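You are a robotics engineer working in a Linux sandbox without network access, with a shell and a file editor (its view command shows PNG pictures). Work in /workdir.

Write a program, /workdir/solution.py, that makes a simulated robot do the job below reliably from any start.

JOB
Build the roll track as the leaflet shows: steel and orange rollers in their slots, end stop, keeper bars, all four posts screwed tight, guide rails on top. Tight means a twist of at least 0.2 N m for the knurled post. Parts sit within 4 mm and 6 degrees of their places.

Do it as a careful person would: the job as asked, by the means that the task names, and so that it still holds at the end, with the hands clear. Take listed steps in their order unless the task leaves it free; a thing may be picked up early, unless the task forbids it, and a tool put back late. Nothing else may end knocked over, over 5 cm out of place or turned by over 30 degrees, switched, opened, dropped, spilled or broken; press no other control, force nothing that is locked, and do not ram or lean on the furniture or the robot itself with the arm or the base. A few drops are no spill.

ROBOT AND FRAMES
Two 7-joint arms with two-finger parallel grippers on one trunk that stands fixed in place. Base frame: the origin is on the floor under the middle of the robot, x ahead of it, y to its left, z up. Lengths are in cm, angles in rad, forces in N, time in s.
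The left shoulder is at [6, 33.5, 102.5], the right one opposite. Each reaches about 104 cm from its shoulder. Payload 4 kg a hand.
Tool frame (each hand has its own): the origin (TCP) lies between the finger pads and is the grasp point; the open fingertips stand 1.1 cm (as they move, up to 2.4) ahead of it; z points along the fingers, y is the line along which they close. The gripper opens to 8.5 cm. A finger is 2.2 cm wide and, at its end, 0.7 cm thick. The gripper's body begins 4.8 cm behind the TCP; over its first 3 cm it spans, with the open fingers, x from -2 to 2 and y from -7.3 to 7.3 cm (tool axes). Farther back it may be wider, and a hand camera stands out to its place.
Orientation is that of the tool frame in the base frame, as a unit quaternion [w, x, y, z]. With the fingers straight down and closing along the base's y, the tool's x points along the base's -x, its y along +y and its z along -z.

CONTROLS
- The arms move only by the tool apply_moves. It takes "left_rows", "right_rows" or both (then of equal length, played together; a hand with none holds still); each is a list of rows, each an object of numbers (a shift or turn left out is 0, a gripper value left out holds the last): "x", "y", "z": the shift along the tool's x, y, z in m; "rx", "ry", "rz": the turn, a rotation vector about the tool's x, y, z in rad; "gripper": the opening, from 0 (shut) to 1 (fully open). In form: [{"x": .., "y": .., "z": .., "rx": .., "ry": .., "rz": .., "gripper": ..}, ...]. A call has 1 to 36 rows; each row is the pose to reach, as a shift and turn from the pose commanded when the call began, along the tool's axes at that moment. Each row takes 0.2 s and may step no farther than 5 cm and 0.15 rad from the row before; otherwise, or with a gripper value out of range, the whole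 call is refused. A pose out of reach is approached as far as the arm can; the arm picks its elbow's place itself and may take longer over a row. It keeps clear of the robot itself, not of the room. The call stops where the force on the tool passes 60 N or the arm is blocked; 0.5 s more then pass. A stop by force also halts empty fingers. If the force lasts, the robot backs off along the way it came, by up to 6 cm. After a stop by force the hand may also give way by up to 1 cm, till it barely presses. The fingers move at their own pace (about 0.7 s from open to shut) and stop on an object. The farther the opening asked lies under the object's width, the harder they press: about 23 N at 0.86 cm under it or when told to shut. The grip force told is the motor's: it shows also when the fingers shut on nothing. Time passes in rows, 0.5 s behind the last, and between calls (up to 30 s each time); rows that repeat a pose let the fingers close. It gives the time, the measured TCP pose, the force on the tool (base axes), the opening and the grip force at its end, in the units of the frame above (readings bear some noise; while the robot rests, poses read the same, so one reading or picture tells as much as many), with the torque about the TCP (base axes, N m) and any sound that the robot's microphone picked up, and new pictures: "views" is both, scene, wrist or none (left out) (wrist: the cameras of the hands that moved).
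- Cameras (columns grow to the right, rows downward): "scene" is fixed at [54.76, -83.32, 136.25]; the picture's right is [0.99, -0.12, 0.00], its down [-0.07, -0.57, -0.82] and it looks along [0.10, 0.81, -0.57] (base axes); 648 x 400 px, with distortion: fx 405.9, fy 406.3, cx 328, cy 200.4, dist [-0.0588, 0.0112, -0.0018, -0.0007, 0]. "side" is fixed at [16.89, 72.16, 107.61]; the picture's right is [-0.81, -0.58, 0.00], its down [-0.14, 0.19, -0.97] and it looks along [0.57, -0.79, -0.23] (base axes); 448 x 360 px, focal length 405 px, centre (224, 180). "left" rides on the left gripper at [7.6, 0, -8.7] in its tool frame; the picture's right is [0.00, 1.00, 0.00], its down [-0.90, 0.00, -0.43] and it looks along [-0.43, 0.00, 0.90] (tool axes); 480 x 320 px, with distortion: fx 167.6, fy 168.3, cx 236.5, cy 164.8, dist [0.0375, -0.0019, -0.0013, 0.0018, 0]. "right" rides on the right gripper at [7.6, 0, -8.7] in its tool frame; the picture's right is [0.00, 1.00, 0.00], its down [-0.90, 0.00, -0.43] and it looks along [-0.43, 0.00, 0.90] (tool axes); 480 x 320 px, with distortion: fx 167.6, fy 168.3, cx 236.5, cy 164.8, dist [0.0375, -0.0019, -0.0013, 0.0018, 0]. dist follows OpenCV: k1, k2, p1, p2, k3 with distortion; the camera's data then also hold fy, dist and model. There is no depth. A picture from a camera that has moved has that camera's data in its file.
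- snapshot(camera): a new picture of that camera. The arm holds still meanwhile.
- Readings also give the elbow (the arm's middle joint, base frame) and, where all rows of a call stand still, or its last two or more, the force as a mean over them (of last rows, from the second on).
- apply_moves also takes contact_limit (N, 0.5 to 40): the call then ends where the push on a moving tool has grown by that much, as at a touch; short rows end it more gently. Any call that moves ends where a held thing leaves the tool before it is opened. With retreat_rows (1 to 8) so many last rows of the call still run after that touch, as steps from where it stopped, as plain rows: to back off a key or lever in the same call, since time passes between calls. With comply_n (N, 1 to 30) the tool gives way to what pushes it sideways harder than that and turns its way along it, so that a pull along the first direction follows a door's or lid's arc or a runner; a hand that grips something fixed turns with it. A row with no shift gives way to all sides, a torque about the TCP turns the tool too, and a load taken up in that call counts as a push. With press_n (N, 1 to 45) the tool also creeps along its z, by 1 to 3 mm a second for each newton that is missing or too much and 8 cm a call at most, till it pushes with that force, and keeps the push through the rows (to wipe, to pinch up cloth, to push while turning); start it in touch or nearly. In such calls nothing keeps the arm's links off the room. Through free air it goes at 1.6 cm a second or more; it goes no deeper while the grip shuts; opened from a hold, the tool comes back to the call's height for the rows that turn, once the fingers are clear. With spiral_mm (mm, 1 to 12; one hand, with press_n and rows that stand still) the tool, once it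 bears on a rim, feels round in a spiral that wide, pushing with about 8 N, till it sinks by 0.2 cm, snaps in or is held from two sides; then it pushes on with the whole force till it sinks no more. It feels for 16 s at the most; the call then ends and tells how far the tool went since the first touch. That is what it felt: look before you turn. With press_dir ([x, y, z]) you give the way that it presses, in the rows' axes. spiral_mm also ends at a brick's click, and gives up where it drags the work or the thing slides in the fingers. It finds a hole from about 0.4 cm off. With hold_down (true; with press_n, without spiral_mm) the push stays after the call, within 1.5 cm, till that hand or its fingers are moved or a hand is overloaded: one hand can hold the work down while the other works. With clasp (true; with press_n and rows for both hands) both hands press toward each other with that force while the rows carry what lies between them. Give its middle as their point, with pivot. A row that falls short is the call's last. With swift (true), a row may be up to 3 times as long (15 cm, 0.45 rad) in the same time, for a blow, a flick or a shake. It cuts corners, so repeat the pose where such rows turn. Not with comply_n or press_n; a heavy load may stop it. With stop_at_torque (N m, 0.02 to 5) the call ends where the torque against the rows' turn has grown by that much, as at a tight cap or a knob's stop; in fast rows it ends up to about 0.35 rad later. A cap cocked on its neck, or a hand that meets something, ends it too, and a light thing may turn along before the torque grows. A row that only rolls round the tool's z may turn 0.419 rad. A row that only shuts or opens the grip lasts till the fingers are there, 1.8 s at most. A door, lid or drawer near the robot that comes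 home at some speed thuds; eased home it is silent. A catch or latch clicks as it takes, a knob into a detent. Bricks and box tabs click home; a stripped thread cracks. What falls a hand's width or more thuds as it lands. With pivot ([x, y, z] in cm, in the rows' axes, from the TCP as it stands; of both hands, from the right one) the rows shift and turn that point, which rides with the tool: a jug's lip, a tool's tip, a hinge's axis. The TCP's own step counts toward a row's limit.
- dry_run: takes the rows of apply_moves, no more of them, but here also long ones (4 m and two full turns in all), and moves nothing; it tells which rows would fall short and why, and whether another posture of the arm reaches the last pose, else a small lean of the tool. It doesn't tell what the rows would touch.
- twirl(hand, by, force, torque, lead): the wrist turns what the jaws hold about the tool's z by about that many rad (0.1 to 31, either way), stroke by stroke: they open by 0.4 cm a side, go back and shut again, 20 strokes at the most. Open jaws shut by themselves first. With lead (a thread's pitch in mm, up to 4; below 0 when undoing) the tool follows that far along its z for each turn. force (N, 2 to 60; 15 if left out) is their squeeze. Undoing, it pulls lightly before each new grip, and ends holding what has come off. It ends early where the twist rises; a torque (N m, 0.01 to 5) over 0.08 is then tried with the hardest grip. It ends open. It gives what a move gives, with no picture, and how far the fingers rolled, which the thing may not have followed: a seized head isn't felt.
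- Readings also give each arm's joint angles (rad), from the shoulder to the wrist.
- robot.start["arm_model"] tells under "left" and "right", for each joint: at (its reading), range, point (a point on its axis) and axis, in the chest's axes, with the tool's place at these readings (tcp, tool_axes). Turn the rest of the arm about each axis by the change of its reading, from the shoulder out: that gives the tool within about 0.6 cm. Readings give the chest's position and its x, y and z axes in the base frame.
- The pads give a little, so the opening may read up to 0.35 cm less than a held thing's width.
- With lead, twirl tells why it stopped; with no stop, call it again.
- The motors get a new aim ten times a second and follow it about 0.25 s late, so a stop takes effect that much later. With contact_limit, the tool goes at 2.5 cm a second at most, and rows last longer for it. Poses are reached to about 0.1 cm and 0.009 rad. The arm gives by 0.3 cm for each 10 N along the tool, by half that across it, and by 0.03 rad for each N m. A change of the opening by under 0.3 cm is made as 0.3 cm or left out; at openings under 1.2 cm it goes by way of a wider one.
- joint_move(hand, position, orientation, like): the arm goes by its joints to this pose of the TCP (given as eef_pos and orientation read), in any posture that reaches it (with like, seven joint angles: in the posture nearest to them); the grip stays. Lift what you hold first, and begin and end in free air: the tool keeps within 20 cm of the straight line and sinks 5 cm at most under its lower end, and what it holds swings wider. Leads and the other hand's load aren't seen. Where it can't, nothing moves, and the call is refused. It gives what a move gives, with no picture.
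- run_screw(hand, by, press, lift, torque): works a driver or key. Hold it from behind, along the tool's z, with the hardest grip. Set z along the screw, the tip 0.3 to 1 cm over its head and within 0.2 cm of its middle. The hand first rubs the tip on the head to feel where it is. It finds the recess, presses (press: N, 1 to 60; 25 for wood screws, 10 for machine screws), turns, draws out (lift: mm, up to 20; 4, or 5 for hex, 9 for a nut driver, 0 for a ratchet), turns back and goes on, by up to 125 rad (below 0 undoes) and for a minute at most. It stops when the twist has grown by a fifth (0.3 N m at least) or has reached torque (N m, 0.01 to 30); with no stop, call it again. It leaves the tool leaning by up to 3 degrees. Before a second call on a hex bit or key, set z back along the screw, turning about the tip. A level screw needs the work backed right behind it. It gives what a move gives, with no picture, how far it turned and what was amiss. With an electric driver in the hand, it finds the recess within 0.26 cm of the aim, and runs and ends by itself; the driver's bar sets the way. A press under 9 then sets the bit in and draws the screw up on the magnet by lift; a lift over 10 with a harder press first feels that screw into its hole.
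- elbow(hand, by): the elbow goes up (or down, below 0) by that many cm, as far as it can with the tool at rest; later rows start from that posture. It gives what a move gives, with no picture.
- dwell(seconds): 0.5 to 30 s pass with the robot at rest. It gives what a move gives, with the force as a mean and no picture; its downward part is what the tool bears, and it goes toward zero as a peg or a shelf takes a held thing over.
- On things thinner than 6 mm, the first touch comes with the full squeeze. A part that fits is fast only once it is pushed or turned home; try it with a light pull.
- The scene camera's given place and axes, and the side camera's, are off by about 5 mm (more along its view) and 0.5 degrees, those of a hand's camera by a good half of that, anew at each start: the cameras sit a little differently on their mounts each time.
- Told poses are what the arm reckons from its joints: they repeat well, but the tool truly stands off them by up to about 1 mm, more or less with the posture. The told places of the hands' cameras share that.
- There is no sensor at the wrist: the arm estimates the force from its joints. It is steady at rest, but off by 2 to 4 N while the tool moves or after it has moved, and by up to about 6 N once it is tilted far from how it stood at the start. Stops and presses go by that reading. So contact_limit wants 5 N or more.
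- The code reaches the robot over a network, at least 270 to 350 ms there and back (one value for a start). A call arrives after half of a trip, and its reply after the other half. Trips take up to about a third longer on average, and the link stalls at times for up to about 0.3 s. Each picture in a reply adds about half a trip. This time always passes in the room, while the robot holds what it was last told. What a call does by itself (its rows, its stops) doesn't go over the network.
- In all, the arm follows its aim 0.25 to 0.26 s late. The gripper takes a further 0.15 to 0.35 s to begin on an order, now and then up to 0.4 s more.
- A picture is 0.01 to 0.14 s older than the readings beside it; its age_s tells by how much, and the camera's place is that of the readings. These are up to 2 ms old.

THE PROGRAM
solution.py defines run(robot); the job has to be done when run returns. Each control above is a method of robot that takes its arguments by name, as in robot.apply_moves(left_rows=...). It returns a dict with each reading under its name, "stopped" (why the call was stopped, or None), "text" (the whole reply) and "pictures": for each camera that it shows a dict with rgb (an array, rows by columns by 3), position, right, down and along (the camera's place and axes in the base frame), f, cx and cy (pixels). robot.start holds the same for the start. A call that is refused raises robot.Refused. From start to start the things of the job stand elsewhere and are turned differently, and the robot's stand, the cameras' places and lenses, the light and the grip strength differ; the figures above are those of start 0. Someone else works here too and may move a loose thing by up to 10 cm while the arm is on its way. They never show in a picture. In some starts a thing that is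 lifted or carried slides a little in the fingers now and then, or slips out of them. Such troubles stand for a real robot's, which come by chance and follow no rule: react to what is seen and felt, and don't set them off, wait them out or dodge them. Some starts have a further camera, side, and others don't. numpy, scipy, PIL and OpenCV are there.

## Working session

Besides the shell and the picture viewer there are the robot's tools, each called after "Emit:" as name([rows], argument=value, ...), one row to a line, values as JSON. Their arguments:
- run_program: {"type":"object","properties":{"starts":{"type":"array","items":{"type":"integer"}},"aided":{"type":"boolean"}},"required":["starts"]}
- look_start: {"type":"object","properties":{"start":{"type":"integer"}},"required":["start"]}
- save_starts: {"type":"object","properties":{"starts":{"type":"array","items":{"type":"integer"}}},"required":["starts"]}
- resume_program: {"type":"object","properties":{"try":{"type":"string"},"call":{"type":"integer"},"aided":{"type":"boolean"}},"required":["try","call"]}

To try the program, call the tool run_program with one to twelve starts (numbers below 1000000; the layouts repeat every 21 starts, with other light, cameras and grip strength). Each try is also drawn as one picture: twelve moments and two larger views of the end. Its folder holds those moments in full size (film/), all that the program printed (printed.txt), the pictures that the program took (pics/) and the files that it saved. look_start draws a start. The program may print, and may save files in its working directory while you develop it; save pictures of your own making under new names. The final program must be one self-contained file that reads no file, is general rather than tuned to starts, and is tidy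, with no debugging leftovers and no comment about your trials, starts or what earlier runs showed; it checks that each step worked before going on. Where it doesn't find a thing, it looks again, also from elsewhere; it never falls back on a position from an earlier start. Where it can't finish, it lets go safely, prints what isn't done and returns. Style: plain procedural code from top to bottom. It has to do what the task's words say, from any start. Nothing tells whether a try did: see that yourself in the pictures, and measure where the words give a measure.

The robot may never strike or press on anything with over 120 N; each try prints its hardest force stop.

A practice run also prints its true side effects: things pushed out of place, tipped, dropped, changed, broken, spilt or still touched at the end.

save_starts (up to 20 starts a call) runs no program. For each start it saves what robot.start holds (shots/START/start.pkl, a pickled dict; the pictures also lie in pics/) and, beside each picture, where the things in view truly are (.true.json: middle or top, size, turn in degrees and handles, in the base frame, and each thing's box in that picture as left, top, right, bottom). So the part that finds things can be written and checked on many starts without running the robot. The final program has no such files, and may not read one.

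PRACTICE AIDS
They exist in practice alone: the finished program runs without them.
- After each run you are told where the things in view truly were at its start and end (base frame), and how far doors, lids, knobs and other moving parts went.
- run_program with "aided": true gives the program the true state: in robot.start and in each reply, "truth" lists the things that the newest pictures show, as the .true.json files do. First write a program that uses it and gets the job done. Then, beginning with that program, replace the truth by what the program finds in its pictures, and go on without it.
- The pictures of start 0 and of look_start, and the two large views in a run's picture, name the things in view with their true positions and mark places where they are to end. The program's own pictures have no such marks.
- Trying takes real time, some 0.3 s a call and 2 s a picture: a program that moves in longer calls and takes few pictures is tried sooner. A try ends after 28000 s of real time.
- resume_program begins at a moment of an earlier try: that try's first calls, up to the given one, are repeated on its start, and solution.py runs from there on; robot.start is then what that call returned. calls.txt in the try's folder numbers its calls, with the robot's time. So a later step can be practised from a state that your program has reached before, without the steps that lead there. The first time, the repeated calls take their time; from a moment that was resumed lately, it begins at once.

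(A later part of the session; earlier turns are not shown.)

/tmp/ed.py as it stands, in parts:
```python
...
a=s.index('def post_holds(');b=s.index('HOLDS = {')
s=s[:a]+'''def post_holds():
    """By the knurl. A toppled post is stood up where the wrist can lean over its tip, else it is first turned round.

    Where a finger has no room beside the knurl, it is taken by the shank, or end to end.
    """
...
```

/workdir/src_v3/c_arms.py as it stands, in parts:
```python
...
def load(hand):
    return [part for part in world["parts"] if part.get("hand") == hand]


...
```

```bash
cd /workdir; sed -n 1,380p src/d_job.py
```

```text
# ---------------------------------------------------------------- looking over the bench

# Where the left hand's fingertips go (x, y, height), with yaw and lean in degrees; the right hand mirrors it.
VIEWPOINTS = [(66, 22, 19, 90, 10), (66, 24, 21, 150, 0), (63, 20, 19, 0, 20), (56, 42, 22, 0, 15),
              (70, 46, 20, 60, 20), (50, 18, 20, 0, 20), (72, 24, 20, 20, 30)]


def viewpoint(hand, x, y, height, yaw, lean):
    return tool_pose((x, y * SIDE[hand], BENCH + height), -SIDE[hand] * rad(yaw), rad(lean))


def look_with_both(spot):
    for hand in SIDE:
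        lift(hand)
    move({hand: viewpoint(hand, *spot) for hand in SIDE})
    return [look(hand) for hand in SIDE]


def lost_parts():
    return [part for part in world["parts"] if part.get("lost")]


def chart_bench(views):
    """Notes where the bench is bare, and the ground on which parts can come to lie: that and the kit's own place."""
    free = (bench_map(views, "bench", 0, 0.0) > 0.5).astype(np.uint8)
    kit = np.zeros_like(free)
    kit[cells(bodies(others()))] = 1
    world["free"] = free
    world["ground"] = cv2.morphologyEx(free | cv2.dilate(kit, np.ones((25, 25))), cv2.MORPH_CLOSE, np.ones((21, 21)))


def survey():
    """Looks from several sides. The long parts show how the cameras sit on their mounts; then all are searched."""
    for hand in SIDE:
        swing(hand, viewpoint(hand, *VIEWPOINTS[0]))
    views = []
    for count, spot in enumerate(VIEWPOINTS, 1):
        views += look_with_both(spot)
        if count < 4:
            continue
        for kinds, least in ((("frame",) + BARS, 0.7), (SHAPES, 1.1)):
            for part in world["parts"]:
                part["lost"] = True
            for part in lost_parts():
                if part["kind"] in kinds:
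                    find(part, views, 150, least=least)
            fit(others(), views, (1, 1, 0.005, 1e-4, 1e-4, 0.1), mounts=True, reaches=(4, 4, 2.5, 2.5, 2, 1.5, 1.5))
        note("mounts", [(h, m[:3, 3].round(2), turn_of(m).round(4)) for h, m in world["mount"].items()], len(others()))
        if not lost_parts():
            world["home"] = world["frame"]["pose"]
            return chart_bench(views)
    raise RuntimeError("the %s was not found" % lost_parts()[0]["kind"])


def recheck(views):
    """Searches for what is lost, and confirms everything else that the views show. Tells whether all is found."""
    frame = world["frame"]
    if frame["lost"] or (in_view(frame, views) and track(frame, views) < SEEN):
        find(frame, views, 20, anyhow=True)
    if frame["lost"]:
        return False
    for radius in (20, 70) if len(views) > 4 else (20,):
        for part in lost_parts():
            find(part, views, radius, anyhow=True)
    for part in others(frame):
        if "seat" in part:
            shown, _ = support([part], views)
            if len(shown) > 30 and shown.mean() < 0.2:
                del part["seat"]
                find(part, views, 20, anyhow=True)
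        elif in_view(part, views):
            score = track(part, views)
            if score < 0.5:
                find(part, views, 20, anyhow=True, least=1.1 if score < 0.3 else 1.7)
                part["lost"] &= score < 0.3
    return not lost_parts()


def look_around(centre):
    """Looks at a place from three sides, and then over the whole bench for as long as something is missing."""
    hand = "left" if centre[1] > 0 else "right"
    x, y = np.clip(centre[0], 58, 74), min(abs(centre[1]), 44)
    views = []
    for spot in ((x - 8, y - 12, 20, 0, 20), (x - 16, y + 6, 20, 0, 20), (min(x - 2, 62), y + 14, 20, 90, 15)):
        travel(hand, viewpoint(hand, *spot), 8.5)
        views.append(look(hand))
    for spots in (VIEWPOINTS[:3], VIEWPOINTS[3:], ()):
        if recheck(views):
            return
        views += [view for spot in spots for view in look_with_both(spot)]
    raise RuntimeError("the %s was not found" % lost_parts()[0]["kind"])


# ---------------------------------------------------------------- taking and setting down

def holds(point, width, leans, up=(0, 0, 0), yaws=(0, 180), shifts=(0,), turn_over=None, cost=0.0):
    """Ways to hold a part: fingertips at point, the wrist toward the z of the turn up, the pads width apart.

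    turn_over is the yaw, lean and roll of the tool at which a part that lay wrongly is let go. Angles in degrees.
    """
    return [{"tool": rigid(point, rad(up)) @ tool_pose((shift, 0, 0), rad(yaw), rad(lean), width), "width": width,
             "up": rigid(turn=rad(up))[:3, 2], "cost": cost + 0.03 * abs(shift) + 0.002 * lean, "turn over": turn_over}
            for yaw, lean, shift in product(yaws, leans, shifts)]


def bar_holds(height, tips):
    """By the sides. A bar that lies on its side is taken by its top, stood slantwise on an edge and let fall flat."""
    shifts = (0, 2, -2, 4, -4, 6, -6)
    ways = holds((0, 0, tips), 1.6, (10,), shifts=shifts)
    for side in (1, -1):
        ways += holds((0, 0.35 * side, height / 2), height, (0,), (-90 * side, 0, 0), shifts=shifts,
                      turn_over=(0, 0, 50))
    return ways


def stop_holds():
    """From above. A toppled end stop is turned by quarters, and first brought nearer where the wrist needs that."""
    ways = holds((0, 0, 3.0), 2.2, (15, 25, 35, 45))
    for side, (lean, to, cost) in product((1, -1), ((-20, 70, 0.0), (20, 20, 0.4))):
        ways += holds((0, -0.2 * side, 2.5), 5.0, (lean,), (-90 * side, 0, 0), turn_over=(90, to, 0), cost=cost)
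        ways += holds((side, 0, 2.5), 2.2, (lean,), (0, 90 * side, 0), turn_over=(90, to, 0), cost=cost)
    return ways


def post_holds():
    """By the knurl. A toppled post is stood up where the wrist can lean over its tip, else it is first turned round.

    Where a finger has no room beside the knurl, it is taken by the shank, or end to end.
    """
    ways = holds((0, 0, 0.7), 2.6, (0,), yaws=range(0, 360, 15))
    for yaw, lean, to, cost in ((0, -30, (90, 58, 0), 0.0), (0, -15, (90, 58, 0), 0.0),
                                (0, 10, (125, 5, 0), 0.4), (0, 30, (125, 25, 0), 0.4),
                                (180, -10, (-55, -5, 0), 0.4), (180, 20, (-55, 25, 0), 0.4)):
        ways += holds((0.6, 0, 1.1), 2.6, (lean,), (0, -90, 0), (yaw,), turn_over=to, cost=cost)
        if abs(lean) < 30:
            ways += holds((0.4, 0, 3.6), SHANK, (lean,), (0, -90, 0), (yaw,), turn_over=to, cost=cost + 0.4)
    for aside, lean in product((0, 0.6, -0.6), (-10, 0, 12)):
        ways += holds((0.7, aside, 3.05), 6.1, (lean,), (0, -100, 0), (90, 270), turn_over=(35, lean, 0),
                      cost=0.8 + 0.1 * abs(aside))
    return ways


HOLDS = {
    "frame": [hold for y in SIDES for hold in holds((1.3, y, 1.5), 1.6, (20, 30, 40))],
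    "steel roller": holds((0, 0, -0.7), 3.6, (15, 20, 25, 32), shifts=(0, 1.5, -1.5)),
    "orange roller": holds((0, 0, -0.7), 3.6, (15, 20, 25, 32), shifts=(0, 1.5, -1.5)),
    "end stop": stop_holds(),
    "keeper bar": bar_holds(0.9, 0.4),
    "guide rail": bar_holds(1.2, 0.45),
    "post": post_holds(),
}


def grips(part, hands):
    """The ways to take the part as it lies, each with its cost, hand, tool pose, opening and hold."""
    around = bodies(others(part))
    around = around[norm(around - middle(part), axis=1) < 28]
    plans = []
    for hand, hold, gap in product(hands, HOLDS[part["kind"]], (1.6, 1.0)):
        pose, shape = part["pose"] @ hold["tool"], hand_shape(hold["width"] + gap)
        upward = part["pose"][2, :3] @ hold["up"]
        if upward > 0.68 and in_reach(hand, raised(pose, 11)) and extent(shape, pose)[0][2] > BENCH + 0.05:
            room = min(clearance(shape, raised(pose, up), around) for up in (0, 2, 4))
            cost = (hold["cost"] + 0.02 * abs(twist(hand, pose)) + 0.01 * (pose[0, 3] - SIDE[hand] * pose[1, 3])
                    - 0.2 * gap - min(room, 0.5) - 2 * min(room, 0) - upward
                    + 0.3 * sum(np.allclose(pose, tried, atol=0.5) for tried in world["blocked"]))
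            plans.append((cost, hand, pose, hold["width"] + gap, hold))
    return sorted(plans, key=lambda plan: plan[0])


def pressing_pose(hand, point, yaw):
    """The shut fingertips at point, in line with a part that lies at this yaw."""
    return min((tool_pose(point, yaw + flip, rad(10), 0) for flip in (0, np.pi)), key=lambda p: abs(twist(hand, p)))


def drag_clear(part):
    """Drags a bar on the bench away from what lies close beside it, with the shut fingertips pressed on its top."""
    hand = "left" if middle(part)[1] > 0 else "right"
    pose, around = pressing_pose(hand, middle(part), yaw_of(part["pose"])), bodies(others(part))
    room = {}
    for by in (0, 3, -3):
        moved = {**part, "pose": rigid(by * pose[:3, 1]) @ part["pose"]}
        overhang = 1 - world["ground"][cells(body(moved))].mean() if by else 0
        room[by] = clearance(SHAPES[part["kind"]], moved["pose"], around) - 20 * overhang
    note("drag", room)
    if part["kind"] in BARS and room[0] < 1.5 and middle(part)[2] < BENCH + 2.5:
        travel(hand, pose, 0)
        lower(hand, pose)
        bear_down(hand, 15)
        steps = np.linspace(0.1, 1, 10) * max((3, -3), key=room.get)
        call("apply_moves", **{hand + "_rows": [row(rigid((0, step, 0))) for step in steps]}, press_n=15)


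def plan_grip(part, hands):
    plans = grips(part, hands)
    if not plans:
        drag_clear(part)
        raise Setback("no hand can take the %s as it lies" % part["kind"])
    note("plan", part["kind"], plans[0][1], round(plans[0][0], 2), plans[0][3], plans[0][2][:3, 3].round(2), round(np.degrees(yaw_of(plans[0][2]))), plans[0][4]["turn over"])
    return plans[0][1:]


def grasp(part, hands):
    """Looks at the part from just above, comes down on it and shuts the fingers. Gives the hand and the hold."""
    kind = part["kind"]
    world["busy"] = part
    hand, pose, wide, hold = plan_grip(part, hands)
    travel(hand, pose, wide)
    if track(part, [look(hand)]) < (0.15 if hold["turn over"] else 0.35):
        raise Setback("the %s is not where it was" % kind)
    hand, pose, wide, hold = plan_grip(part, hands)
    travel(hand, pose, wide)
    if not lower(hand, pose):
        world["blocked"].append(pose)
        drag_clear(part)
        raise Setback("the fingers met something on the way to the %s" % kind)
    aimed = part["pose"]
    gripped = -0.45 < set_opening(hand, 0) - hold["width"] < 0.25
    if gripped and kind != "post" and not hold["turn over"]:
        view = look(hand)
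        track(part, [view])
        gripped = go_by_holes(part, view)
    if not gripped or norm((part["pose"] - aimed)[:3, 3]) > 1.0:
        set_opening(hand, max(wide, opening(hand) + 0.6))
        raise Setback("the fingers missed the %s" % kind)
    return hand, hold


def pick(part, hands):
    hand, hold = grasp(part, hands)
    grip = inv(world["tool"][hand]) @ part["pose"]
    part.update(hand=hand, hold=hold, grip=grip, taken=grip, width=opening(hand))
    if not move({hand: raised(world["tool"][hand], 1.0)}, pace=0.4, contact_limit=15):
        release(part, 1.0)
        raise Setback("the %s does not come free" % part["kind"])
    return hand


def measure_grip(part, view):
    """Measures how the part sits in the fingers, where it may have slid or tipped; gives how well it is seen."""
    tool = world["tool"][part["hand"]]
    pads, taken = tool @ rigid((0, 0, 1.8)), tool @ part["taken"]
    trials = []
    for shift, pitch in product((0, -1, 1), (0, -0.15, 0.15, -0.35, 0.35)):
        part["pose"] = pads @ rigid((shift, 0, 0), (0, pitch, 0)) @ inv(pads) @ taken
        trials.append((fit([part], [view], (0.5, 0.1, 0.5, 0.01, 0.1, 0.01), pads), part["pose"]))
    loose, pose = max(trials, key=lambda trial: trial[0])
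    slide = inv(pads) @ pose @ inv(taken) @ pads
    part["pose"] = taken
    firm = fit([part], [view], (0.5, 0.1, 0.03, 0.001, 0.001, 0.01), pads)
    note("grip", part["kind"], round(firm, 2), round(match([part], [view]), 2), (inv(tool) @ part["pose"] - part["taken"])[:3, 3].round(2), "loose", round(loose, 2), slide[:3, 3].round(2), np.degrees(turn_of(slide))[1].round(1))
    if loose > firm + 0.1 and (abs(slide[0, 3]) > 0.4 or slide[2, 3] > 0.55 or abs(turn_of(slide)[1]) > rad(2.5)):
        note("SLID")
        part["pose"] = pose
    shown = go_by_holes(part, view)
    part["grip"] = inv(tool) @ part["pose"]
    return shown * match([part], [view])


def tool_for(part, target):
    """The tool pose that puts the held part at target, whichever way round suits the wrist."""
    hand = part["hand"]
    turns = rad(np.arange(0, 360, 15 if part["kind"] == "post" else 180))
    wanted = -SIDE[hand] * rad(90 if part["kind"] == "post" else 45)
    poses = [target @ flat(0, 0, 0, turn) @ inv(part["grip"]) for turn in turns]
    return min(poses, key=lambda pose: abs(wrap(yaw_of(pose) - wanted)))


def release(part, by):
    hand = part["hand"]
    let_go(part)
    set_opening(hand, part["width"] + by)


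def laying_pose(part, x, y, way):
    """The tool pose that lays the held part on the bench at this place, the right way up or tipped to one side."""
    hand = part["hand"]
    if part["hold"]["turn over"]:
        yaw, lean, roll = rad(part["hold"]["turn over"])
        tool = tool_pose((0, 0, 0), -SIDE[hand] * yaw, lean) @ rigid(turn=(way * roll, 0, 0))
    else:
        tool = tool_for(part, np.eye(4))
    centre = middle({**part, "pose": tool @ part["grip"]})
    return rigid((x - centre[0], y - centre[1], BENCH - underside(hand, tool, part["width"]))) @ tool


def parking_place(part):
    """A free stretch of bench toward the holding hand's end, with room for the part and the hand."""
    hand, kind = part["hand"], part["kind"]
    around = bodies(others(part))[::3]
    room = cv2.distanceTransform(world["free"], cv2.DIST_L2, 5) / 4
    origins = {way: laying_pose(part, 0, 0, way) for way in ((1, -1) if part["hold"]["turn over"] else (1,))}
    places = []
    for x, y, way in product(np.arange(56, 72, 2.0), SIDE[hand] * np.arange(20, 62, 1.0), origins):
        tool = rigid((x, y, 0)) @ origins[way]
        free = room[cells(apply(tool @ part["grip"], BODIES[kind]))]
        if free[np.abs(BODIES[kind][:, 0]) < 8].min() > 0.5 and in_reach(hand, raised(tool @ rigid((0, 0, -3)), 8)):
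            gap = min(clearance(SHAPES[kind], tool @ part["grip"], around),
                      3 * clearance(hand_shape(part["width"] + 1.0), tool, around))
            merit = min(gap, 3.5) + 5 * min(gap, 0) + min(free.min(), 2.0 if kind in BARS else 5.0)
            places.append((merit + 0.02 * abs(y) - 0.01 * x, x, y, way))
    if not places:
        raise RuntimeError("there is no room to set down the %s" % kind)
    return max(places)[1:]


def set_down(part):
    hand = part["hand"]
    spot = parking_place(part)
    travel(hand, laying_pose(part, *spot))
    measure_grip(part, look(hand))
    goal = laying_pose(part, *spot)
    lower(hand, goal, 6)
    laid = world["tool"][hand][2, 3] < goal[2, 3] + 0.8 and not part["hold"]["turn over"]
    release(part, 0.6 if part["kind"] in BARS else 1.0)
    move({hand: world["tool"][hand] @ rigid((0, 0, -3))}, pace=0.7)
    lift(hand)
    if not laid:
        raise Setback("the %s does not yet lie as it should" % part["kind"])
    part["pose"] = flat(*part["pose"][:2, 3], BENCH - BOUNDS[part["kind"]][0][2], yaw_of(part["pose"]))


def in_the_frame(part, pose):
    """Whether a part lies within the room that the frame takes at this pose."""
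    return clearance([box((0, 0, 2), (30.8, 15.8, 8), "blue")], pose, body(part)) < 0.6


def tidy(*spared):
    """Lays every loose part that has toppled or come to lie on the work back on the bench, from the top down."""
    for part in sorted(loose_parts(), key=lambda p: -middle(p)[2]):
        astray = (part["pose"][2, 2] < 0.99 or body(part)[:, 2].min() > BENCH + 1.0
                  or in_the_frame(part, world["frame"]["pose"]))
        if astray and not any(part is p for p in spared):
            pick(part, SIDE)
            set_down(part)


def empty(hand):
    for part in load(hand):
        set_down(part)


def recover():
    """After a setback: empties the hands and finds out how things stand."""
    for hand in SIDE:
        empty(hand)
    if "seat" not in world["busy"]:
        world["busy"]["lost"] = True
    look_around(middle(world["busy"]))


def persist(step):
    for attempt in range(15):
        try:
            if attempt:
                recover()
            return step()
        except Setback as setback:
            note("SETBACK", setback)
            reason = str(setback)
            print("Setback: %s." % reason)
    raise RuntimeError(reason)


# ---------------------------------------------------------------- moving the frame

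def between(start, end, share):
    turn = wrap(yaw_of(end) - yaw_of(start))
    return flat(*(start + share * (end - start))[:3, 3], yaw_of(start) + share * turn)


def work_place():
    """Where the frame stands for the work: square to the robot, just inside the bench's near edge."""
    grid = bench_grid(0)
    lane = world["free"][:, np.abs(grid[0, :, 1]) < 30]
    edge = grid[np.argmax(lane.mean(1) > 0.5), 0, 0]
    frame = world["frame"]["pose"]
    return flat(edge + 9.8, np.clip(frame[1, 3], -1.5, 1.0), frame[2, 3], np.copysign(np.pi / 2, yaw_of(frame)))
```

```bash
cd /workdir; sed -n 380,700p src/d_job.py; cat src/e_run.py; cat exp4.py
```

```text
def in_the_way(goal):
    poses = [between(world["frame"]["pose"], goal, share) for share in np.linspace(0.2, 1, 9)]
    return [part for part in loose_parts() if any(in_the_frame(part, pose) for pose in poses)]


def clear_lane(goal):
    """Sets aside what lies between the frame and its work place."""
    while in_the_way(goal):
        part = min(in_the_way(goal), key=lambda p: (middle(p)[1] > 0, middle(p)[0]))
        pick(part, SIDE)
        set_down(part)
        if not in_the_way(goal):
            inspect()
            tidy()


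def draw_frame_near():
    frame, goal = world["frame"], work_place()
    if norm((frame["pose"] - goal)[:2, 3]) < 1.5 and abs(wrap(yaw_of(frame["pose"]) - yaw_of(goal))) < rad(4):
        return
    tidy()
    clear_lane(goal)
    hand, _ = grasp(frame, SIDE)
    start, grip = frame["pose"], inv(world["tool"][hand]) @ frame["pose"]
    move({hand: goal @ inv(grip)}, pace=0.8)
    move({hand: world["tool"][hand]})
    now = world["tool"][hand] @ grip
    place(frame, flat(*now[:2, 3], start[2, 3], yaw_of(now)))
    set_opening(hand, 4.0)
    lift(hand)
    if track(frame, [look(hand)]) < SEEN or norm((frame["pose"] - goal)[:2, 3]) > 1.5:
        raise Setback("the frame did not follow the hand")


def push_frame_back():
    """Pushes the track back along the way that the frame came, with a shut hand at each end of its near side."""
    frame, home = world["frame"], world["home"]
    world["busy"] = frame
    start = frame["pose"]
    if norm((start - home)[:2, 3]) < 3.5:
        return
    facing = flat(0, 0, 0, np.copysign(np.pi / 2, start[0, 1]))

    def pushers(pose, gap):
        return {hand: pose @ facing @ tool_pose((-9.0 - gap, 11.5 * side, 2.2), -side * rad(10), rad(35), 0)
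                for hand, side in SIDE.items()}

    for hand in SIDE:
        lift(hand)
    move({hand: raised(pose, 13) for hand, pose in pushers(start, 1.5).items()}, 0)
    if track(frame, [look(hand) for hand in SIDE]) < SEEN:
        raise Setback("the track is not where it was")
    start = frame["pose"]
    if not move(pushers(start, 1.5), pace=0.5, contact_limit=8):
        raise Setback("the fingers met something beside the track")
    move(pushers(start, 0), pace=0.3)
    goal = between(start, home, 0.92)
    move(pushers(goal, 0), pace=0.3)
    place(frame, goal)
    move(pushers(goal, 3), pace=1.0)
    move({hand: raised(pose, 13) for hand, pose in pushers(goal, 3).items()}, pace=1.5)
    if track(frame, [look(hand) for hand in SIDE]) < SEEN or norm((frame["pose"] - home)[:2, 3]) > 3.5:
        raise Setback("the track did not slide back")


# ---------------------------------------------------------------- fitting parts to the frame

ACROSS = np.pi / 2
LEAFLET = ([("steel roller", flat(SLOTS[i], 0, 4.0, ACROSS)) for i in (0, 1, 3)]
           + [("orange roller", flat(SLOTS[i], 0, 4.0, ACROSS)) for i in (2, 4)]
           + [("end stop", flat(13.9, 0, 3.0, ACROSS))]
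           + [("keeper bar", flat(-1.4, y, 4.5)) for y in SIDES[::-1]]
           + [("post", flat(x, y, 5.4)) for y in SIDES[::-1] for x in STUDS]
           + [("guide rail", flat(-1.4, y, 9.8)) for y in SIDES[::-1]])
# Height over the seat at which a part is lined up, and at which it is let go.
HEIGHTS = {"steel roller": (2.2, 0.0), "orange roller": (2.2, 0.0), "end stop": (2.5, 0.0),
           "keeper bar": (2.7, 1.2), "post": (1.8, 0.3), "guide rail": (2.3, 0.0)}
# A post that has turned less than this is not yet down.
THREAD = 24.0
# Twists in N m that the last strokes try for in turn. The least leaves room over 0.2 for the arm's rough estimate.
TWISTS = (0.7, 0.6, 0.5, 0.4, 0.3, 0.3, 0.3)


def seat_pose(seat, height=0.0):
    return raised(world["frame"]["pose"] @ seat, height)


def height_over(part, seat):
    return part["pose"][2, 3] - seat_pose(seat)[2, 3]


def sits(part, seat):
    """Whether both ends of the part are at their places, or just above them."""
    ends = np.array([(x, 0, 0) for x in ((0, 0) if part["kind"] == "post" else (-5, 5))])
    local = apply(inv(seat_pose(seat)) @ part["pose"], ends)
    error = local[np.argsort(local[:, 0])] - ends
    note("sits", part["kind"], norm(error[:, :2], axis=1).max().round(2), error[:, 2].round(2))
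    upright = "roller" in part["kind"] or part["pose"][2, 2] > 0.98
    return upright and norm(error[:, :2], axis=1).max() < 0.45 and np.abs(error[:, 2]).max() < 0.7


def measure_frame(view):
    frame = world["frame"]
    before = frame["pose"]
    fit(group(frame), [view], (0.3, 0.3, 0.02, 1e-4, 1e-4, 0.02), rigid(before[:3, 3]))
    score = match(group(frame), [view])
    note("frame", round(score, 2), (frame["pose"] - before)[:3, 3].round(2), round(np.degrees(wrap(yaw_of(frame["pose"]) - yaw_of(before))), 2))
    if score < 0.35:
        place(frame, before)
        world["busy"] = frame
        raise Setback("the frame is not where it was")


def line_up(part, seat, height):
    """Holds the part this high over its seat, going by a picture that shows both."""
    hand = part["hand"]
    for _ in range(4):
        view = look(hand)
        if measure_grip(part, view) < 0.35:
            raise Setback("the %s sits askew in the fingers" % part["kind"])
        measure_frame(view)
        goal = tool_for(part, seat_pose(seat, height))
        far = norm((goal - world["tool"][hand])[:3, 3]) > 0.7
        for _ in range(1 if far else 2):
            error = inv(world["tool"][hand]) @ goal
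            if norm(error[:3, 3]) + 8 * norm(turn_of(error)) > 0.09:
                move({hand: goal}, pace=1.0)
        if not far:
            return


def feel_in(hand):
    down = -world["tool"][hand][2, :3]
    call("apply_moves", **{hand + "_rows": [row()] * 3}, press_n=8, spiral_mm=3, press_dir=down.tolist())


def insert(part, seat):
    """Lowers the held part into its seat; where it bears on a rim it feels for the way in."""
    hand = part["hand"]
    hover, end = HEIGHTS[part["kind"]]
    travel(hand, tool_for(part, seat_pose(seat, hover)))
    for _ in range(3):
        line_up(part, seat, hover)
        move({hand: raised(world["tool"][hand], end - height_over(part, seat))}, pace=0.25, contact_limit=6)
        note("lowered", round(height_over(part, seat), 2))
        if height_over(part, seat) > end + 0.4:
            feel_in(hand)
            note("spiral", round(height_over(part, seat), 2))
        if -0.8 < height_over(part, seat) < end + 0.55:
            return
        move({hand: raised(world["tool"][hand], hover + 0.3 - height_over(part, seat))}, pace=0.5)
    raise Setback("the %s does not go into its seat" % part["kind"])


def tamping_pose(part, seat, hand, share):
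    """The shut fingertips on top of the seated part, this share of the way from its middle to an end."""
    length, _, top = BOUNDS[part["kind"]][1]
    return pressing_pose(hand, apply(seat_pose(seat), (share * length, 0, top + 0.1)), yaw_of(seat_pose(seat)))


def press_home(part, seat, hand):
    """Presses on the part with the shut fingertips, which also feels whether it is down."""
    for share in (0, 0.4, -0.4, 0):
        goal = tamping_pose(part, seat, hand, share)
        move({hand: raised(world["tool"][hand], goal[2, 3] + 2.2 - world["tool"][hand][2, 3])}, pace=1.0)
        move({hand: raised(goal, 2.2)}, 0, pace=0.7)
        set_opening(hand, 0)
        move({hand: goal}, pace=0.25, contact_limit=15)
        note("tamped", round(world["tool"][hand][2, 3] - goal[2, 3], 2))
        if share == 0 and world["tool"][hand][2, 3] < goal[2, 3] + 0.3:
            return
    raise Setback("the %s does not go down" % part["kind"])


def pressed_stroke(hand, roll, height, limit):
    """Turns a post by its shank with the fingertips pressed on the knurl, which gives more twist than a pinch.

    Tells whether the twist reached the limit before the fingers slipped.
    """
    roll_by(hand, SIDE[hand] * (roll - world["reply"][hand + "_joint angles"][6]) - 1.4)
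    move({hand: raised(world["tool"][hand], height - world["tool"][hand][2, 3])}, pace=0.5)
    stopped = False
    if abs(set_opening(hand, 0) - SHANK) < 0.4:
        bear_down(hand, 45)
        stopped = bool(roll_by(hand, 1.4, press_n=45, stop_at_torque=limit)["stopped"])
        note("stroke", limit, world["reply"]["stopped"])
        bear_down(hand, 3)
    set_opening(hand, 4.0)
    return stopped


def tighten(part, seat, hand):
    """Twirls the post down its thread till the twist rises, and ends with pressed strokes that prove it tight."""
    roll = world["reply"][hand + "_joint angles"][6]
    knurl = (seat_pose(seat) @ HOLDS["post"][0]["tool"])[2, 3]
    let_go(part)
    turned = rises = 0
    while turned < 1.7 * THREAD and rises < (1 if turned > THREAD else 3):
        reply = call("twirl", hand=hand, by=15.0, lead=1.0, force=30, torque=0.35)
        turned += reply["fingers rolled"]
        rises += bool(reply["stopped"]) or reply["fingers rolled"] < 13.4
        set_opening(hand, 4.0)
        move({hand: raised(world["tool"][hand], knurl - world["tool"][hand][2, 3])}, pace=0.25, contact_limit=8)
    note("turned", turned, rises)
    tight = any(pressed_stroke(hand, roll, knurl + 1.4, limit) for limit in TWISTS)
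    roll_by(hand, SIDE[hand] * (roll - world["reply"][hand + "_joint angles"][6]))
    lift(hand)
    if not tight:
        raise Setback("the post does not get tight")


def open_seats():
    """The lines of the leaflet that are still to be done."""
    filled = [part["seat"][:3, 3] for part in group(world["frame"])[1:]]
    return [(kind, seat) for kind, seat in LEAFLET if all(norm(seat[:3, 3] - spot) > 1.5 for spot in filled)]


def hands_for(kind, seat):
    """The hands that reach a seat, the nearer one first."""
    tools = [seat_pose(seat, 5) @ hold["tool"] for hold in HOLDS[kind] if hold["cost"] <= HOLDS[kind][0]["cost"]
             and not hold["turn over"]]
    hands = [hand for hand in SIDE if any(in_reach(hand, tool) for tool in tools)]
    return sorted(hands, key=lambda hand: -SIDE[hand] * seat_pose(seat)[1, 3])


def install_next():
    """Does the next line of the leaflet. A part that is found in the seat is only pressed home or tightened."""
    if len(open_seats()) == len(LEAFLET):
        draw_frame_near()
    kind, seat = open_seats()[0]
    there = [part for part in loose_parts(kind) if norm(middle(part) - seat_pose(seat)[:3, 3]) < 5 and sits(part, seat)]
    tidy(*there)
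    hands = hands_for(kind, seat)
    choice = there or [part for part in loose_parts(kind) if grips(part, hands)]
    if not hands or not choice:
        world["busy"] = loose_parts(kind)[0]
        raise Setback("no hand reaches both the %s and its seat" % kind)
    part = max(choice, key=lambda p: middle(p)[1] * SIDE[hands[0]])
    if not there:
        hand = pick(part, hands)
        insert(part, seat)
    elif kind == "post":
        hand, _ = grasp(part, hands)
    else:
        world["busy"], hand = part, hands[0]
        travel(hand, tamping_pose(part, seat, hand, 0))
    if kind == "post":
        tighten(part, seat, hand)
    else:
        if not there:
            release(part, 0.7)
        press_home(part, seat, hand)
        lift(hand)
    part["pose"] = seat_pose(seat)
    view = look(hand)
    measure_frame(view)
    if track(part, [view]) < SEEN or not sits(part, seat):
        raise Setback("the %s does not sit in its place" % kind)
    part["seat"] = inv(world["frame"]["pose"]) @ part["pose"]


def inspect():
    """Looks the track over from four sides; a part that is not in its place loses its seat."""
    world["busy"] = world["frame"]
    if not recheck(look_with_both(VIEWPOINTS[0]) + look_with_both(VIEWPOINTS[2])):
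        raise Setback("the %s is not where it was" % lost_parts()[0]["kind"])


def begin(robot):
    parts = [{"kind": kind, "pose": flat(65, 0, BENCH), "lost": True} for kind in SHAPES for _ in range(COUNTS[kind])]
    world.clear()
    world.update({"robot": robot, "parts": parts, "frame": parts[0], "busy": parts[0], "tool": {}, "bench tone": {},
                  "ground": 1, "blocked": [], "mount": {hand: np.eye(4) for hand in SIDE}})
    read(robot.start)




def build():
    """Works through the leaflet, and does again what the last look shows not to be in its place."""
    for _ in range(2 * len(LEAFLET)):
        if open_seats():
            persist(install_next)
        if not open_seats():
            persist(inspect)
        if not open_seats():
            return
    raise RuntimeError("parts do not stay in their places")


def stand_down():
    """Lays down what the hands still hold, and takes them clear of the bench."""
    for hand, step in product(SIDE, (empty, retire)):
        try:
            step(hand)
        except (Setback, RuntimeError, world["robot"].Refused) as trouble:
            print("While clearing the %s hand: %s" % (hand, trouble))


def run(robot):
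    begin(robot)
    try:
        survey()
        build()
        persist(push_frame_back)
        print("The roll track is built.")
    except (Setback, RuntimeError, robot.Refused) as trouble:
        left_to_do = [kind for kind, _ in open_seats()] or ["checking the track and pushing it back"]
        print("Stopped: %s. Not done: %s." % (trouble, ", ".join(left_to_do)))
    stand_down()

def pressed_stroke(hand, roll, height, limit): return True
def insert(part, seat):
    rng = np.random.default_rng([DEV['step'], len(DEV['drops']), SEED, int(abs(world['home'][0, 3]) * 10)])
    if part['kind'] == 'post' and DEV['drops'].count(DEV['step']) < 2 and len(DEV['drops']) < 6:
        DEV['drops'].append(DEV['step']); hand = part['hand']
        retire('left' if hand == 'right' else 'right')
        a = world['tool'][hand]
        if rng.random() < 0.3:
            move({hand: raised(a, rng.uniform(7, 12.5))}); rows = [row(width=part['width'] + 1.0)]; s = 0
        else:
            lift(hand); a = world['tool'][hand]; w = inv(a) @ above_all(hand, tool_for(part, seat_pose(seat, 2)))
            n = int(np.ceil(max(norm(w[:3, 3]) / 2.5, norm(turn_of(w)) / 0.095))); s = rng.uniform(0.15, 0.8)
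            sh = np.arange(1, n + 1) / n; sh = sh ** 2 * (3 - 2 * sh)
            rows = [row(rigid(w[:3, 3] * t, turn_of(w) * t), part['width'] + 1.0 if t > s else 0) for t in sh]
        note('DROP TEST', round(s, 2), middle(part).round(1), seat_pose(seat)[:2, 3].round(1))
        r = world['robot'].apply_moves(**{hand + '_rows': rows}); read(r)
        part['pose'] = raised(flat(*(a @ rigid(w[:3, 3] * min(1, s + .25)))[:2, 3], BENCH), 0) if s else part['pose']
        let_go(part); part['lost'] = True
        raise Setback('dropped')
    return _insert(part, seat)
def _persist(step):
    last = []
    for attempt in range(15):
        try:
            if attempt: recover()
            return step()
        except Setback as setback:
            note("SETBACK", setback); last.append(str(setback))
            if len(last) > 3 and len(set(last[-4:])) == 1: break
        except RuntimeError as e:
            note('ERROR', e); break
    p = world['busy']; note('GIVEN UP', p['kind'], middle(p).round(1), p['pose'][2, :3].round(2), p['lost']); print('given up', middle(p).round(1), p['lost'])
    if p['kind'] != 'post': raise Halt()
    world['parts'] = [q for q in world['parts'] if q is not p]; world['busy'] = world['frame']
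    for h in SIDE: lift(h)
def build():
    while open_seats()[0][0] != 'guide rail' and loose_parts('post') and len(DEV['drops']) < 6:
        persist(install_next)
    raise Halt()
```

```bash
cd /workdir; ls runs/032_start117 | head -30; grep -n -A12 "find post 59 1.89" runs/032_start117/log.txt | cut -c1-200; cat src/devtail.py; grep -n "gripper" runs/032_start117/calls.txt | head -3; head -5 runs/032_start117/calls.txt
```

```text
calls.txt
cp01.pkl
cp02.pkl
cp03.pkl
cp04.pkl
cp05.pkl
cp06.pkl
cp07.pkl
cp08.pkl
cp09.pkl
cp10.pkl
cp11.pkl
film
film.png
log.txt
pics
printed.txt
r0004.pkl
r0005.pkl
r0007.pkl
r0008.pkl
r0010.pkl
r0011.pkl
r0013.pkl
r0014.pkl
r0017.pkl
r0021.pkl
r0025.pkl
r0031.pkl
r0035.pkl
495:find post 59 1.89 [62.67 15.36 75.05] [-0.96 -0.1  -0.25] -167
496-track post 0.83 [-0.01  0.01  0.  ] -0.17
497-track post 0.94 [-0.04  0.07  0.  ] 0.29
498-plan post left -0.0 7.699999999999999 [62.84 16.43 76.02] -98 (35, 12, 0)
499- #297 723s apply_moves  l n6 [62.83, 16.4, 86.89] F[0.5, 0.7, 2.6] w7.68 T-0.12 J0.2,1.8 
500- #298 724s apply_moves {'views': 'wrist'} l n1 [62.86, 16.43, 86.9] F[0.1, 0.6, 2.5] w7.68 T-0.11 J0.2,1.8 
501-track post 0.81 [-0.01 -0.07  0.  ] 0.89
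502-plan post left -0.08 7.699999999999999 [62.82 16.4  76.02] -97 (35, 12, 0)
503- #299 727s apply_moves  l n2 [62.85, 16.37, 86.92] F[0.2, 1.1, 2.6] w7.68 T-0.15 J0.2,1.8 
504- #300 732s apply_moves {'contact_limit': 8} l n22 [62.83, 16.47, 76.07] F[1.7, 0.4, 2.0] w7.68 T-0.13 J0.2,1.9 
505- #301 734s apply_moves  l n1 [63.03, 16.69, 76.96] F[0.7, 1.9, 3.6] w4.53 T-0.04 J0.1,1.9 stopped in row 1 (left hand): the held t
506-   TEXT stopped in row 1 (left hand): the held thing left the tool; the commanded pose is now the measured one
507- #302 736s apply_moves  l n1 [63.04, 16.68, 76.95] F[1.5, 1.3, 2.2] w7.71 T-0.04 J0.1,1.9 

# ================= dev only
import pickle, os, sys, time, traceback
LOG = open('log.txt', 'a')
DEV = {'step': 0, 'drops': []}
def note(*a):
    with np.printoptions(suppress=True, linewidth=200):
        print(*a, file=LOG, flush=True)
class Rec:
    def __init__(s, robot, n): s.robot, s.n = robot, n; s.start = robot.start; s.Refused = robot.Refused
    def __getattr__(s, name):
        def f(**kw):
            if 'views' in kw:
                pickle.dump(state(), open('w%04d.pkl' % (s.n + 1), 'wb'))
            r = getattr(s.robot, name)(**kw); s.n += 1
            hs = [h for h in SIDE if h + '_rows' in kw or kw.get('hand') == h or kw.get('camera') == h]
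            opt = {k: v for k, v in kw.items() if 'rows' not in k and k not in ('hand', 'position', 'orientation', 'like', 'press_dir')}
            note(' #%d %.0fs %s' % (s.n, r['clock'], name), opt or '', *['%s n%d %s F%s w%.2f T%s J%.1f,%.1f' % (h[0], len(kw.get(h + '_rows', '')), r[h + '_eef_pos'], r[h + '_ft_force'], r[h + '_width'], r[h + '_ft_torque'][2], r[h + '_joint angles'][2], r[h + '_joint angles'][6]) for h in hs], (r['stopped'] or '')[:40], *[k for k in r if 'reach' in k])
            if name == 'twirl' or 'spiral_mm' in kw or (r['stopped'] and 'as much as was asked' not in r['stopped']) or 'sound' in r['text']:
                note('   TEXT', ' | '.join(l for l in r['text'].split('\n') if not l.startswith(('left_', 'right_', 'chest', 'clock')) and 'joints allow' not in l))
            if 'views' in kw:
                pickle.dump(r, open('r%04d.pkl' % s.n, 'wb'))
            return r
        return f
def state():
    return {k: v for k, v in world.items() if k not in ('robot', 'reply')}
class Halt(Exception): pass
_persist, _survey, _run, _begin, _insert = persist, survey, run, begin, insert
def persist(step):
    DEV['step'] += 1
    note('== step', DEV['step'], step.__name__, [k for k, _ in open_seats()[:1]], 'after call', world['robot'].n)
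    pickle.dump((world['robot'].n, DEV['step'], state()), open('cp%02d.pkl' % DEV['step'], 'wb'))
    if DEV['step'] >= STOP: raise Halt()
    return _persist(step)
def survey():
    if 'home' not in world: _survey()
def begin(robot):
    _begin(robot); n = 0
    if robot.start['clock'] > 0:
        n, first, w = pickle.load(open('/workdir/resume.pkl', 'rb')); world.update(w); DEV['step'] = first - 1
    world['robot'] = Rec(robot, n); read(robot.start)
_tighten = tighten
def tighten(part, seat, hand):
    note('CAPTURE', hand, 'from', DEV.get('pick'), 'tool yaw %.1f' % np.degrees(yaw_of(world['tool'][hand])), 'at', seat_pose(seat)[:2, 3].round(1), 'grip', world['reply'][hand + '_grasp_force'])
    return _tighten(part, seat, hand)
_pick = pick
def pick(part, hands):
    hand = _pick(part, hands); DEV['pick'] = (middle(part)[:2].round(1).tolist(), round(float(np.degrees(yaw_of(world['tool'][hand]))), 1)); return hand
def insert(part, seat):
    """drop test: lets the part fall on its way to the seat"""
    rng = np.random.default_rng([DEV['step'], SEED, int(abs(world['home'][0, 3]) * 10)])
    chance, s = rng.random(), min(1.0, 1.15 * rng.random())
    if chance < DROPS.get(part['kind'].split()[-1], 0) and DEV['step'] not in DEV['drops']:
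        DEV['drops'].append(DEV['step']); hand = part['hand']
        retire('left' if hand == 'right' else 'right')
        lift(hand); a = world['tool'][hand]; b = above_all(hand, tool_for(part, seat_pose(seat, 2)))
        w = inv(a) @ b
        move({hand: a @ rigid(w[:3, 3] * s, turn_of(w) * s)})
        if DROPS.get('tilt') and 'roller' not in part['kind']:
            move({hand: raised(world['tool'][hand], 3) @ rigid(turn=(0.9 * SIDE[hand] * -1, 0, 0))})
        note('DROP TEST', part['kind'], round(s, 2), middle(part).round(1))
        world['robot'].apply_moves(**{hand + '_rows': [row(width=part['width'] + 1.0)]})
        set_opening(hand, 0)
    return _insert(part, seat)
def run(robot):
    try: _run(robot)
    except Halt: pass
    except Exception:
        note(traceback.format_exc()); print(traceback.format_exc()[-200:])
1 4.7 s joint_move
2 9.4 s joint_move
3 10.7 s apply_moves
4 11.7 s apply_moves
5 12.9 s apply_moves
```

```bash
cd /workdir; for n in 115 116 120 121 122 123; do echo == $n; grep -E "DROP TEST|SETBACK|GIVEN UP|ERROR|plan post.*\(" runs/032_*$n*/log.txt | cut -c1-160 | awk '!/plan post/ || ++c%2==0'; done
```

```text
== 115
DROP TEST 0 [60.6 37.  86.5] [69.2  8.9]
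SETBACK dropped
plan post left -1.19 4.2 [56.54 36.99 77.22] 50 (-55, -5, 0)
SETBACK the post does not yet lie as it should
plan post left -1.8 4.2 [58.25 53.26 76.75] -125 (90, 58, 0)
SETBACK the post does not yet lie as it should
DROP TEST 0.63 [58.  53.3 87.3] [69.2  8.9]
SETBACK dropped
DROP TEST 0.51 [ 57.3 -35.2  90.6] [69.  -7.3]
SETBACK dropped
plan post right -1.0 4.2 [ 64.38 -23.68  77.08] 83 (-55, -5, 0)
SETBACK the post does not yet lie as it should
plan post right -1.8 4.2 [ 58.39 -53.29  76.68] 125 (90, 58, 0)
SETBACK the post slipped out of the fingers
plan post right -1.44 4.2 [ 56.79 -59.38  77.02] 92 (-55, -5, 0)
SETBACK the post does not yet lie as it should
plan post right -1.83 4.2 [ 58.39 -56.18  76.66] 126 (90, 58, 0)
SETBACK the post does not yet lie as it should
DROP TEST 0.53 [ 58.  -53.5  90.7] [68.9 -7.3]
SETBACK dropped
plan post right -1.07 4.2 [ 62.16 -28.48  77.14] 80 (-55, -5, 0)
SETBACK the post does not yet lie as it should
plan post right -1.78 4.2 [ 58.59 -56.72  76.68] 124 (90, 58, 0)
SETBACK the post does not yet lie as it should
DROP TEST 0 [65.8 22.8 90. ] [55.   9.1]
SETBACK dropped
DROP TEST 0 [64.  22.  88.9] [55.   9.1]
SETBACK dropped
== 116
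DROP TEST 0 [58.3 35.8 89.4] [69.8  7. ]
SETBACK dropped
plan post left -1.22 4.2 [55.12 36.38 77.2 ] -7 (-55, -5, 0)
SETBACK the post does not yet lie as it should
plan post left -1.78 4.2 [60.18 53.26 76.72] -124 (90, 58, 0)
SETBACK the post does not yet lie as it should
DROP TEST 0.2 [58.1 53.4 87.2] [69.7  7.1]
SETBACK dropped
DROP TEST 0.54 [ 56.7 -33.6  90.6] [69.3 -9.1]
SETBACK dropped
SETBACK the post slipped out of the fingers
DROP TEST 0.28 [ 57.9 -50.9  90.7] [69.2 -9.1]
SETBACK dropped
DROP TEST 0.18 [66.6 32.5 90.7] [55.6  7.6]
SETBACK dropped
plan post left -0.96 4.2 [68.79 27.07 77.04] 14 (125, 5, 0)
SETBACK the post does not yet lie as it should
plan post left -1.78 4.2 [60.31 53.33 76.66] -125 (90, 58, 0)
SETBACK the post does not yet lie as it should
DROP TEST 0.6 [58.  53.3 90.6] [55.5  7.5]
SETBACK dropped
plan post left -1.08 4.2 [57.29 26.13 77.19] -100 (-55, -5, 0)
SETBACK the post does not yet lie as it should
plan post left -1.76 4.2 [60.21 53.35 76.51] -124 (90, 58, 0)
SETBACK the post does not yet lie as it should
== 120
DROP TEST 0.42 [55.1 35.4 87.3] [68.6 11.3]
SETBACK dropped
plan post left -0.99 4.2 [65.   24.62 77.23] -108 (-55, -5, 0)
SETBACK the post does not yet lie as it should
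plan post left -1.8 4.2 [58.29 53.24 76.73] -126 (90, 58, 0)
SETBACK the post does not yet lie as it should
DROP TEST 0 [58.  53.3 88.2] [68.5 11.3]
SETBACK dropped
DROP TEST 0.47 [ 59.  -31.8  90.8] [69.  -4.9]
SETBACK dropped
plan post right -0.52 4.2 [ 71.97 -18.08  77.26] 27 (125, 5, 0)
SETBACK the post does not yet lie as it should
plan post right -1.76 4.2 [ 57.98 -53.72  76.9 ] 121 (90, 58, 0)
SETBACK the post slipped out of the fingers
DROP TEST 0 [ 59.1 -58.3  86.8] [68.9 -4.9]
SETBACK dropped
plan post right -0.93 7.699999999999999 [ 66.35 -57.51  76.09] 93 (35, -10, 0)
SETBACK the post does not yet lie as it should
plan post right -1.74 4.2 [ 59.44 -53.36  77.  ] -57 (90, 58, 0)
SETBACK the post does not yet lie as it should
DROP TEST 0 [64.3 34.7 89.5] [54.4 11. ]
SETBACK dropped
DROP TEST 0 [64.1 34.7 86.3] [54.3 11. ]
SETBACK dropped
== 121
DROP TEST 0.27 [57.1 34.9 87.4] [68.9 11.2]
SETBACK dropped
plan post left -0.96 4.2 [63.13 21.84 77.07] -63 (125, 5, 0)
SETBACK the post does not yet lie as it should
plan post left -1.8 4.2 [58.22 53.44 76.58] -125 (90, 58, 0)
SETBACK the post does not yet lie as it should
DROP TEST 0 [58.  53.3 89.7] [68.9 11.2]
SETBACK dropped
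plan post left -1.76 4.2 [54.1  47.03 76.56] -121 (90, 58, 0)
SETBACK the post does not yet lie as it should
DROP TEST 0.68 [ 57.6 -32.1  90.8] [69.3 -5. ]
SETBACK dropped
DROP TEST 0.49 [ 57.8 -55.1  90.6] [69.1 -5. ]
SETBACK dropped
plan post right -1.01 4.2 [ 60.7  -23.21  77.25] -33 (-55, -5, 0)
SETBACK the post does not yet lie as it should
plan post right -1.71 4.2 [ 66.53 -52.96  76.8 ] 128 (90, 58, 0)
SETBACK the post does not yet lie as it should
DROP TEST 0 [57.9 30.3 88.4] [54.8 10.9]
SETBACK dropped
plan post left -1.52 4.2 [63.65 37.24 76.84] 51 (90, 58, 0)
SETBACK the post does not yet lie as it should
DROP TEST 0 [58.  52.9 88.8] [54.6 11. ]
SETBACK dropped
== 122
DROP TEST 0 [63.3 38.9 86. ] [69.4  9.8]
SETBACK dropped
DROP TEST 0 [63.2 39.  88.2] [69.3  9.8]
SETBACK dropped
plan post left -1.18 4.2 [64.63 43.26 77.13] -104 (-55, -5, 0)
SETBACK the post does not yet lie as it should
plan post left -1.8 4.2 [58.5  53.26 76.68] -127 (90, 58, 0)
SETBACK the post does not yet lie as it should
DROP TEST 0.29 [ 57.1 -35.1  90.7] [69.2 -6.4]
SETBACK dropped
plan post right -0.9 4.2 [ 64.35 -20.77  77.09] 40 (125, 25, 0)
SETBACK the post does not yet lie as it should
plan post right -1.71 4.2 [ 60.2  -50.65  76.86] 124 (90, 58, 0)
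SETBACK the post does not yet lie as it should
DROP TEST 0.19 [ 58.  -52.9  90.6] [69.2 -6.4]
SETBACK dropped
plan post right -1.28 4.2 [ 58.99 -45.82  77.24] 69 (-55, -5, 0)
SETBACK the post does not yet lie as it should
plan post right -1.7 4.2 [ 60.54 -51.47  76.87] 126 (90, 58, 0)
SETBACK the post does not yet lie as it should
DROP TEST 0.45 [61.7 31.3 90.7] [55.2 10. ]
SETBACK dropped
plan post left -0.99 4.2 [62.3  23.37 77.08] -121 (-55, -5, 0)
SETBACK the post does not yet lie as it should
plan post left -1.8 4.2 [58.23 53.42 76.7 ] -123 (90, 58, 0)
SETBACK the post does not yet lie as it should
DROP TEST 0.3 [58.  53.4 90.8] [55.1 10. ]
SETBACK dropped
== 123
DROP TEST 0.45 [63.  33.5 87.2] [69.4  8. ]
SETBACK dropped
plan post left -0.97 4.2 [58.28 25.18 77.01] 53 (125, 25, 0)
SETBACK the post does not yet lie as it should
plan post left -1.8 4.2 [58.14 53.39 76.64] -123 (90, 58, 0)
SETBACK the post does not yet lie as it should
DROP TEST 0.53 [58.  53.4 87.2] [69.4  8. ]
SETBACK dropped
plan post left -1.41 4.2 [66.07 24.8  77.26] -34 (90, 58, 0)
SETBACK the post does not yet lie as it should
DROP TEST 0.17 [ 54.  -32.1  90.7] [69.  -8.2]
SETBACK dropped
plan post right -0.58 7.699999999999999 [ 67.08 -22.41  76.08] 92 (35, -10, 0)
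SETBACK the post does not yet lie as it should
plan post right -1.3 4.2 [ 57.53 -48.03  77.17] 118 (-55, -5, 0)
SETBACK the post does not yet lie as it should
plan post right -1.77 4.2 [ 58.17 -50.25  76.72] 124 (90, 58, 0)
SETBACK the post does not yet lie as it should
DROP TEST 0 [ 57.8 -51.3  85.8] [69.  -8.3]
SETBACK dropped
plan post right -1.22 4.2 [ 62.13 -52.4   77.18] -14 (125, 25, 0)
SETBACK the post does not yet lie as it should
plan post right -1.77 4.2 [ 58.05 -50.12  76.76] 125 (90, 58, 0)
SETBACK the post does not yet lie as it should
DROP TEST 0 [56.2 31.4 86. ] [55.2  8.3]
SETBACK dropped
ERROR the post was not found
GIVEN UP post [56.2 31.4 85.9] [-0.01 -0.    1.  ] True
DROP TEST 0.2 [ 63.8 -30.6  90.6] [55.2  8.3]
SETBACK dropped
plan post right -0.11 7.699999999999999 [ 57.02 -19.31  75.87] 71 (35, 12, 0)
SETBACK the post does not yet lie as it should
plan post right -1.28 4.2 [ 58.63 -51.98  77.13] -53 (-55, -5, 0)
SETBACK the post does not yet lie as it should
plan post right -1.76 4.2 [ 58.64 -49.97  76.76] 128 (90, 58, 0)
SETBACK the post does not yet lie as it should
```

```bash
cd /workdir; cat > t_tmp.py <<'E'
import pickle,numpy as np,cv2
ims=[]
import glob
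fs=sorted(glob.glob('runs/032_start117/r0*.pkl'))
sel=[f for f in fs if 290<int(f[-8:-4])<325]
print(sel)
for f in sel[:9]:
    r=pickle.load(open(f,'rb'))
    for k,p in r['pictures'].items():
        im=p['rgb'].copy(); cv2.putText(im,f[-8:-4],(5,20),0,0.7,(255,0,0),2); ims.append(im)
while len(ims)%3: ims.append(ims[0]*0)
cv2.imwrite('pics/a.png',np.vstack([np.hstack(ims[i:i+3]) for i in range(0,len(ims),3)])[...,::-1])
w=pickle.load(open('runs/032_start117/w0298.pkl','rb'))
np.set_printoptions(suppress=True,precision=2)
print(w['frame']['pose']); print(w['busy']['pose'])
E
python3 t_tmp.py; grep -n -A7 "plan post left 0.[02]" runs/032_start117/log.txt | grep "#" | cut -c1-200
```

```text
['runs/032_start117/r0292.pkl', 'runs/032_start117/r0294.pkl', 'runs/032_start117/r0296.pkl', 'runs/032_start117/r0298.pkl', 'runs/032_start117/r0305.pkl', 'runs/032_start117/r0307.pkl', 'runs/032_start117/r0309.pkl', 'runs/032_start117/r0311.pkl', 'runs/032_start117/r0319.pkl', 'runs/032_start117/r0321.pkl', 'runs/032_start117/r0323.pkl']
[[-0.01  1.   -0.   61.6 ]
 [-1.   -0.01 -0.   -1.17]
 [-0.    0.    1.   74.07]
 [ 0.    0.    0.    1.  ]]
[[-0.26  0.16  0.95 59.8 ]
 [-0.06  0.98 -0.18 15.91]
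 [-0.96 -0.1  -0.25 75.79]
 [ 0.    0.    0.    1.  ]]
525- #312 771s apply_moves  l n2 [63.68, 16.37, 86.94] F[0.1, 0.4, 0.9] w7.71 T-0.18 J0.2,1.8 
526- #313 776s apply_moves {'contact_limit': 8} l n22 [63.74, 16.24, 76.64] F[-0.3, 0.3, 4.1] w7.71 T-0.2 J0.2,1.9 stopped in row 22 (left hand): the force
527- #314 778s apply_moves {'contact_limit': 8} l n2 [63.81, 16.24, 76.55] F[2.5, -1.1, 9.3] w7.80 T-0.19 J0.2,1.9 
528- #315 780s apply_moves  l n1 [63.86, 16.73, 76.94] F[-2.2, 5.3, 17.1] w4.47 T0.09 J0.2,1.9 
529- #316 783s apply_moves  l n1 [63.84, 16.75, 76.93] F[0.7, -0.7, 1.2] w7.71 T-0.11 J0.2,1.9 
531- #317 785s apply_moves  l n7 [63.71, 16.3, 85.95] F[-0.2, 0.1, 3.0] w7.71 T-0.18 J0.2,1.8 
547- #326 817s apply_moves  l n2 [64.28, 16.29, 86.89] F[0.8, 0.0, 1.8] w7.71 T-0.14 J0.3,1.8 
548- #327 822s apply_moves {'contact_limit': 8} l n22 [64.32, 16.32, 75.99] F[-0.7, 1.0, 2.9] w7.71 T-0.1 J0.3,1.9 
549- #328 825s apply_moves  l n1 [64.64, 16.64, 76.96] F[-1.2, 4.6, 14.9] w4.53 T-0.27 J0.3,1.9 
550- #329 827s apply_moves  l n1 [64.62, 16.65, 76.95] F[0.7, 0.1, 1.4] w7.71 T-0.22 J0.3,1.9 
552- #330 829s apply_moves  l n7 [64.49, 16.31, 86.02] F[0.7, 0.7, 1.5] w7.71 T-0.26 J0.3,1.8 
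553- #331 834s apply_moves  l n19 [55.79, 3.22, 94.99] F[0.9, 0.9, 0.3] w8.52 T-0.14 J1.0,-0.2 
568- #339 860s apply_moves  l n2 [65.16, 16.25, 86.89] F[0.3, 0.1, 0.8] w7.71 T-0.14 J0.4,1.9 
569- #340 866s apply_moves {'contact_limit': 8} l n22 [65.23, 16.29, 76.01] F[2.0, 3.8, 3.7] w7.71 T-0.05 J0.3,1.9 
570- #341 868s apply_moves  l n1 [65.49, 16.64, 76.95] F[-0.9, 7.0, 15.0] w4.47 T-0.1 J0.3,2.0 
571- #342 870s apply_moves  l n1 [65.51, 16.64, 76.93] F[-0.6, 0.6, 1.8] w7.71 T-0.17 J0.3,2.0 
574- #343 872s apply_moves  l n7 [65.39, 16.19, 86.05] F[0.9, -1.2, 0.0] w7.71 T-0.14 J0.4,1.9 
```

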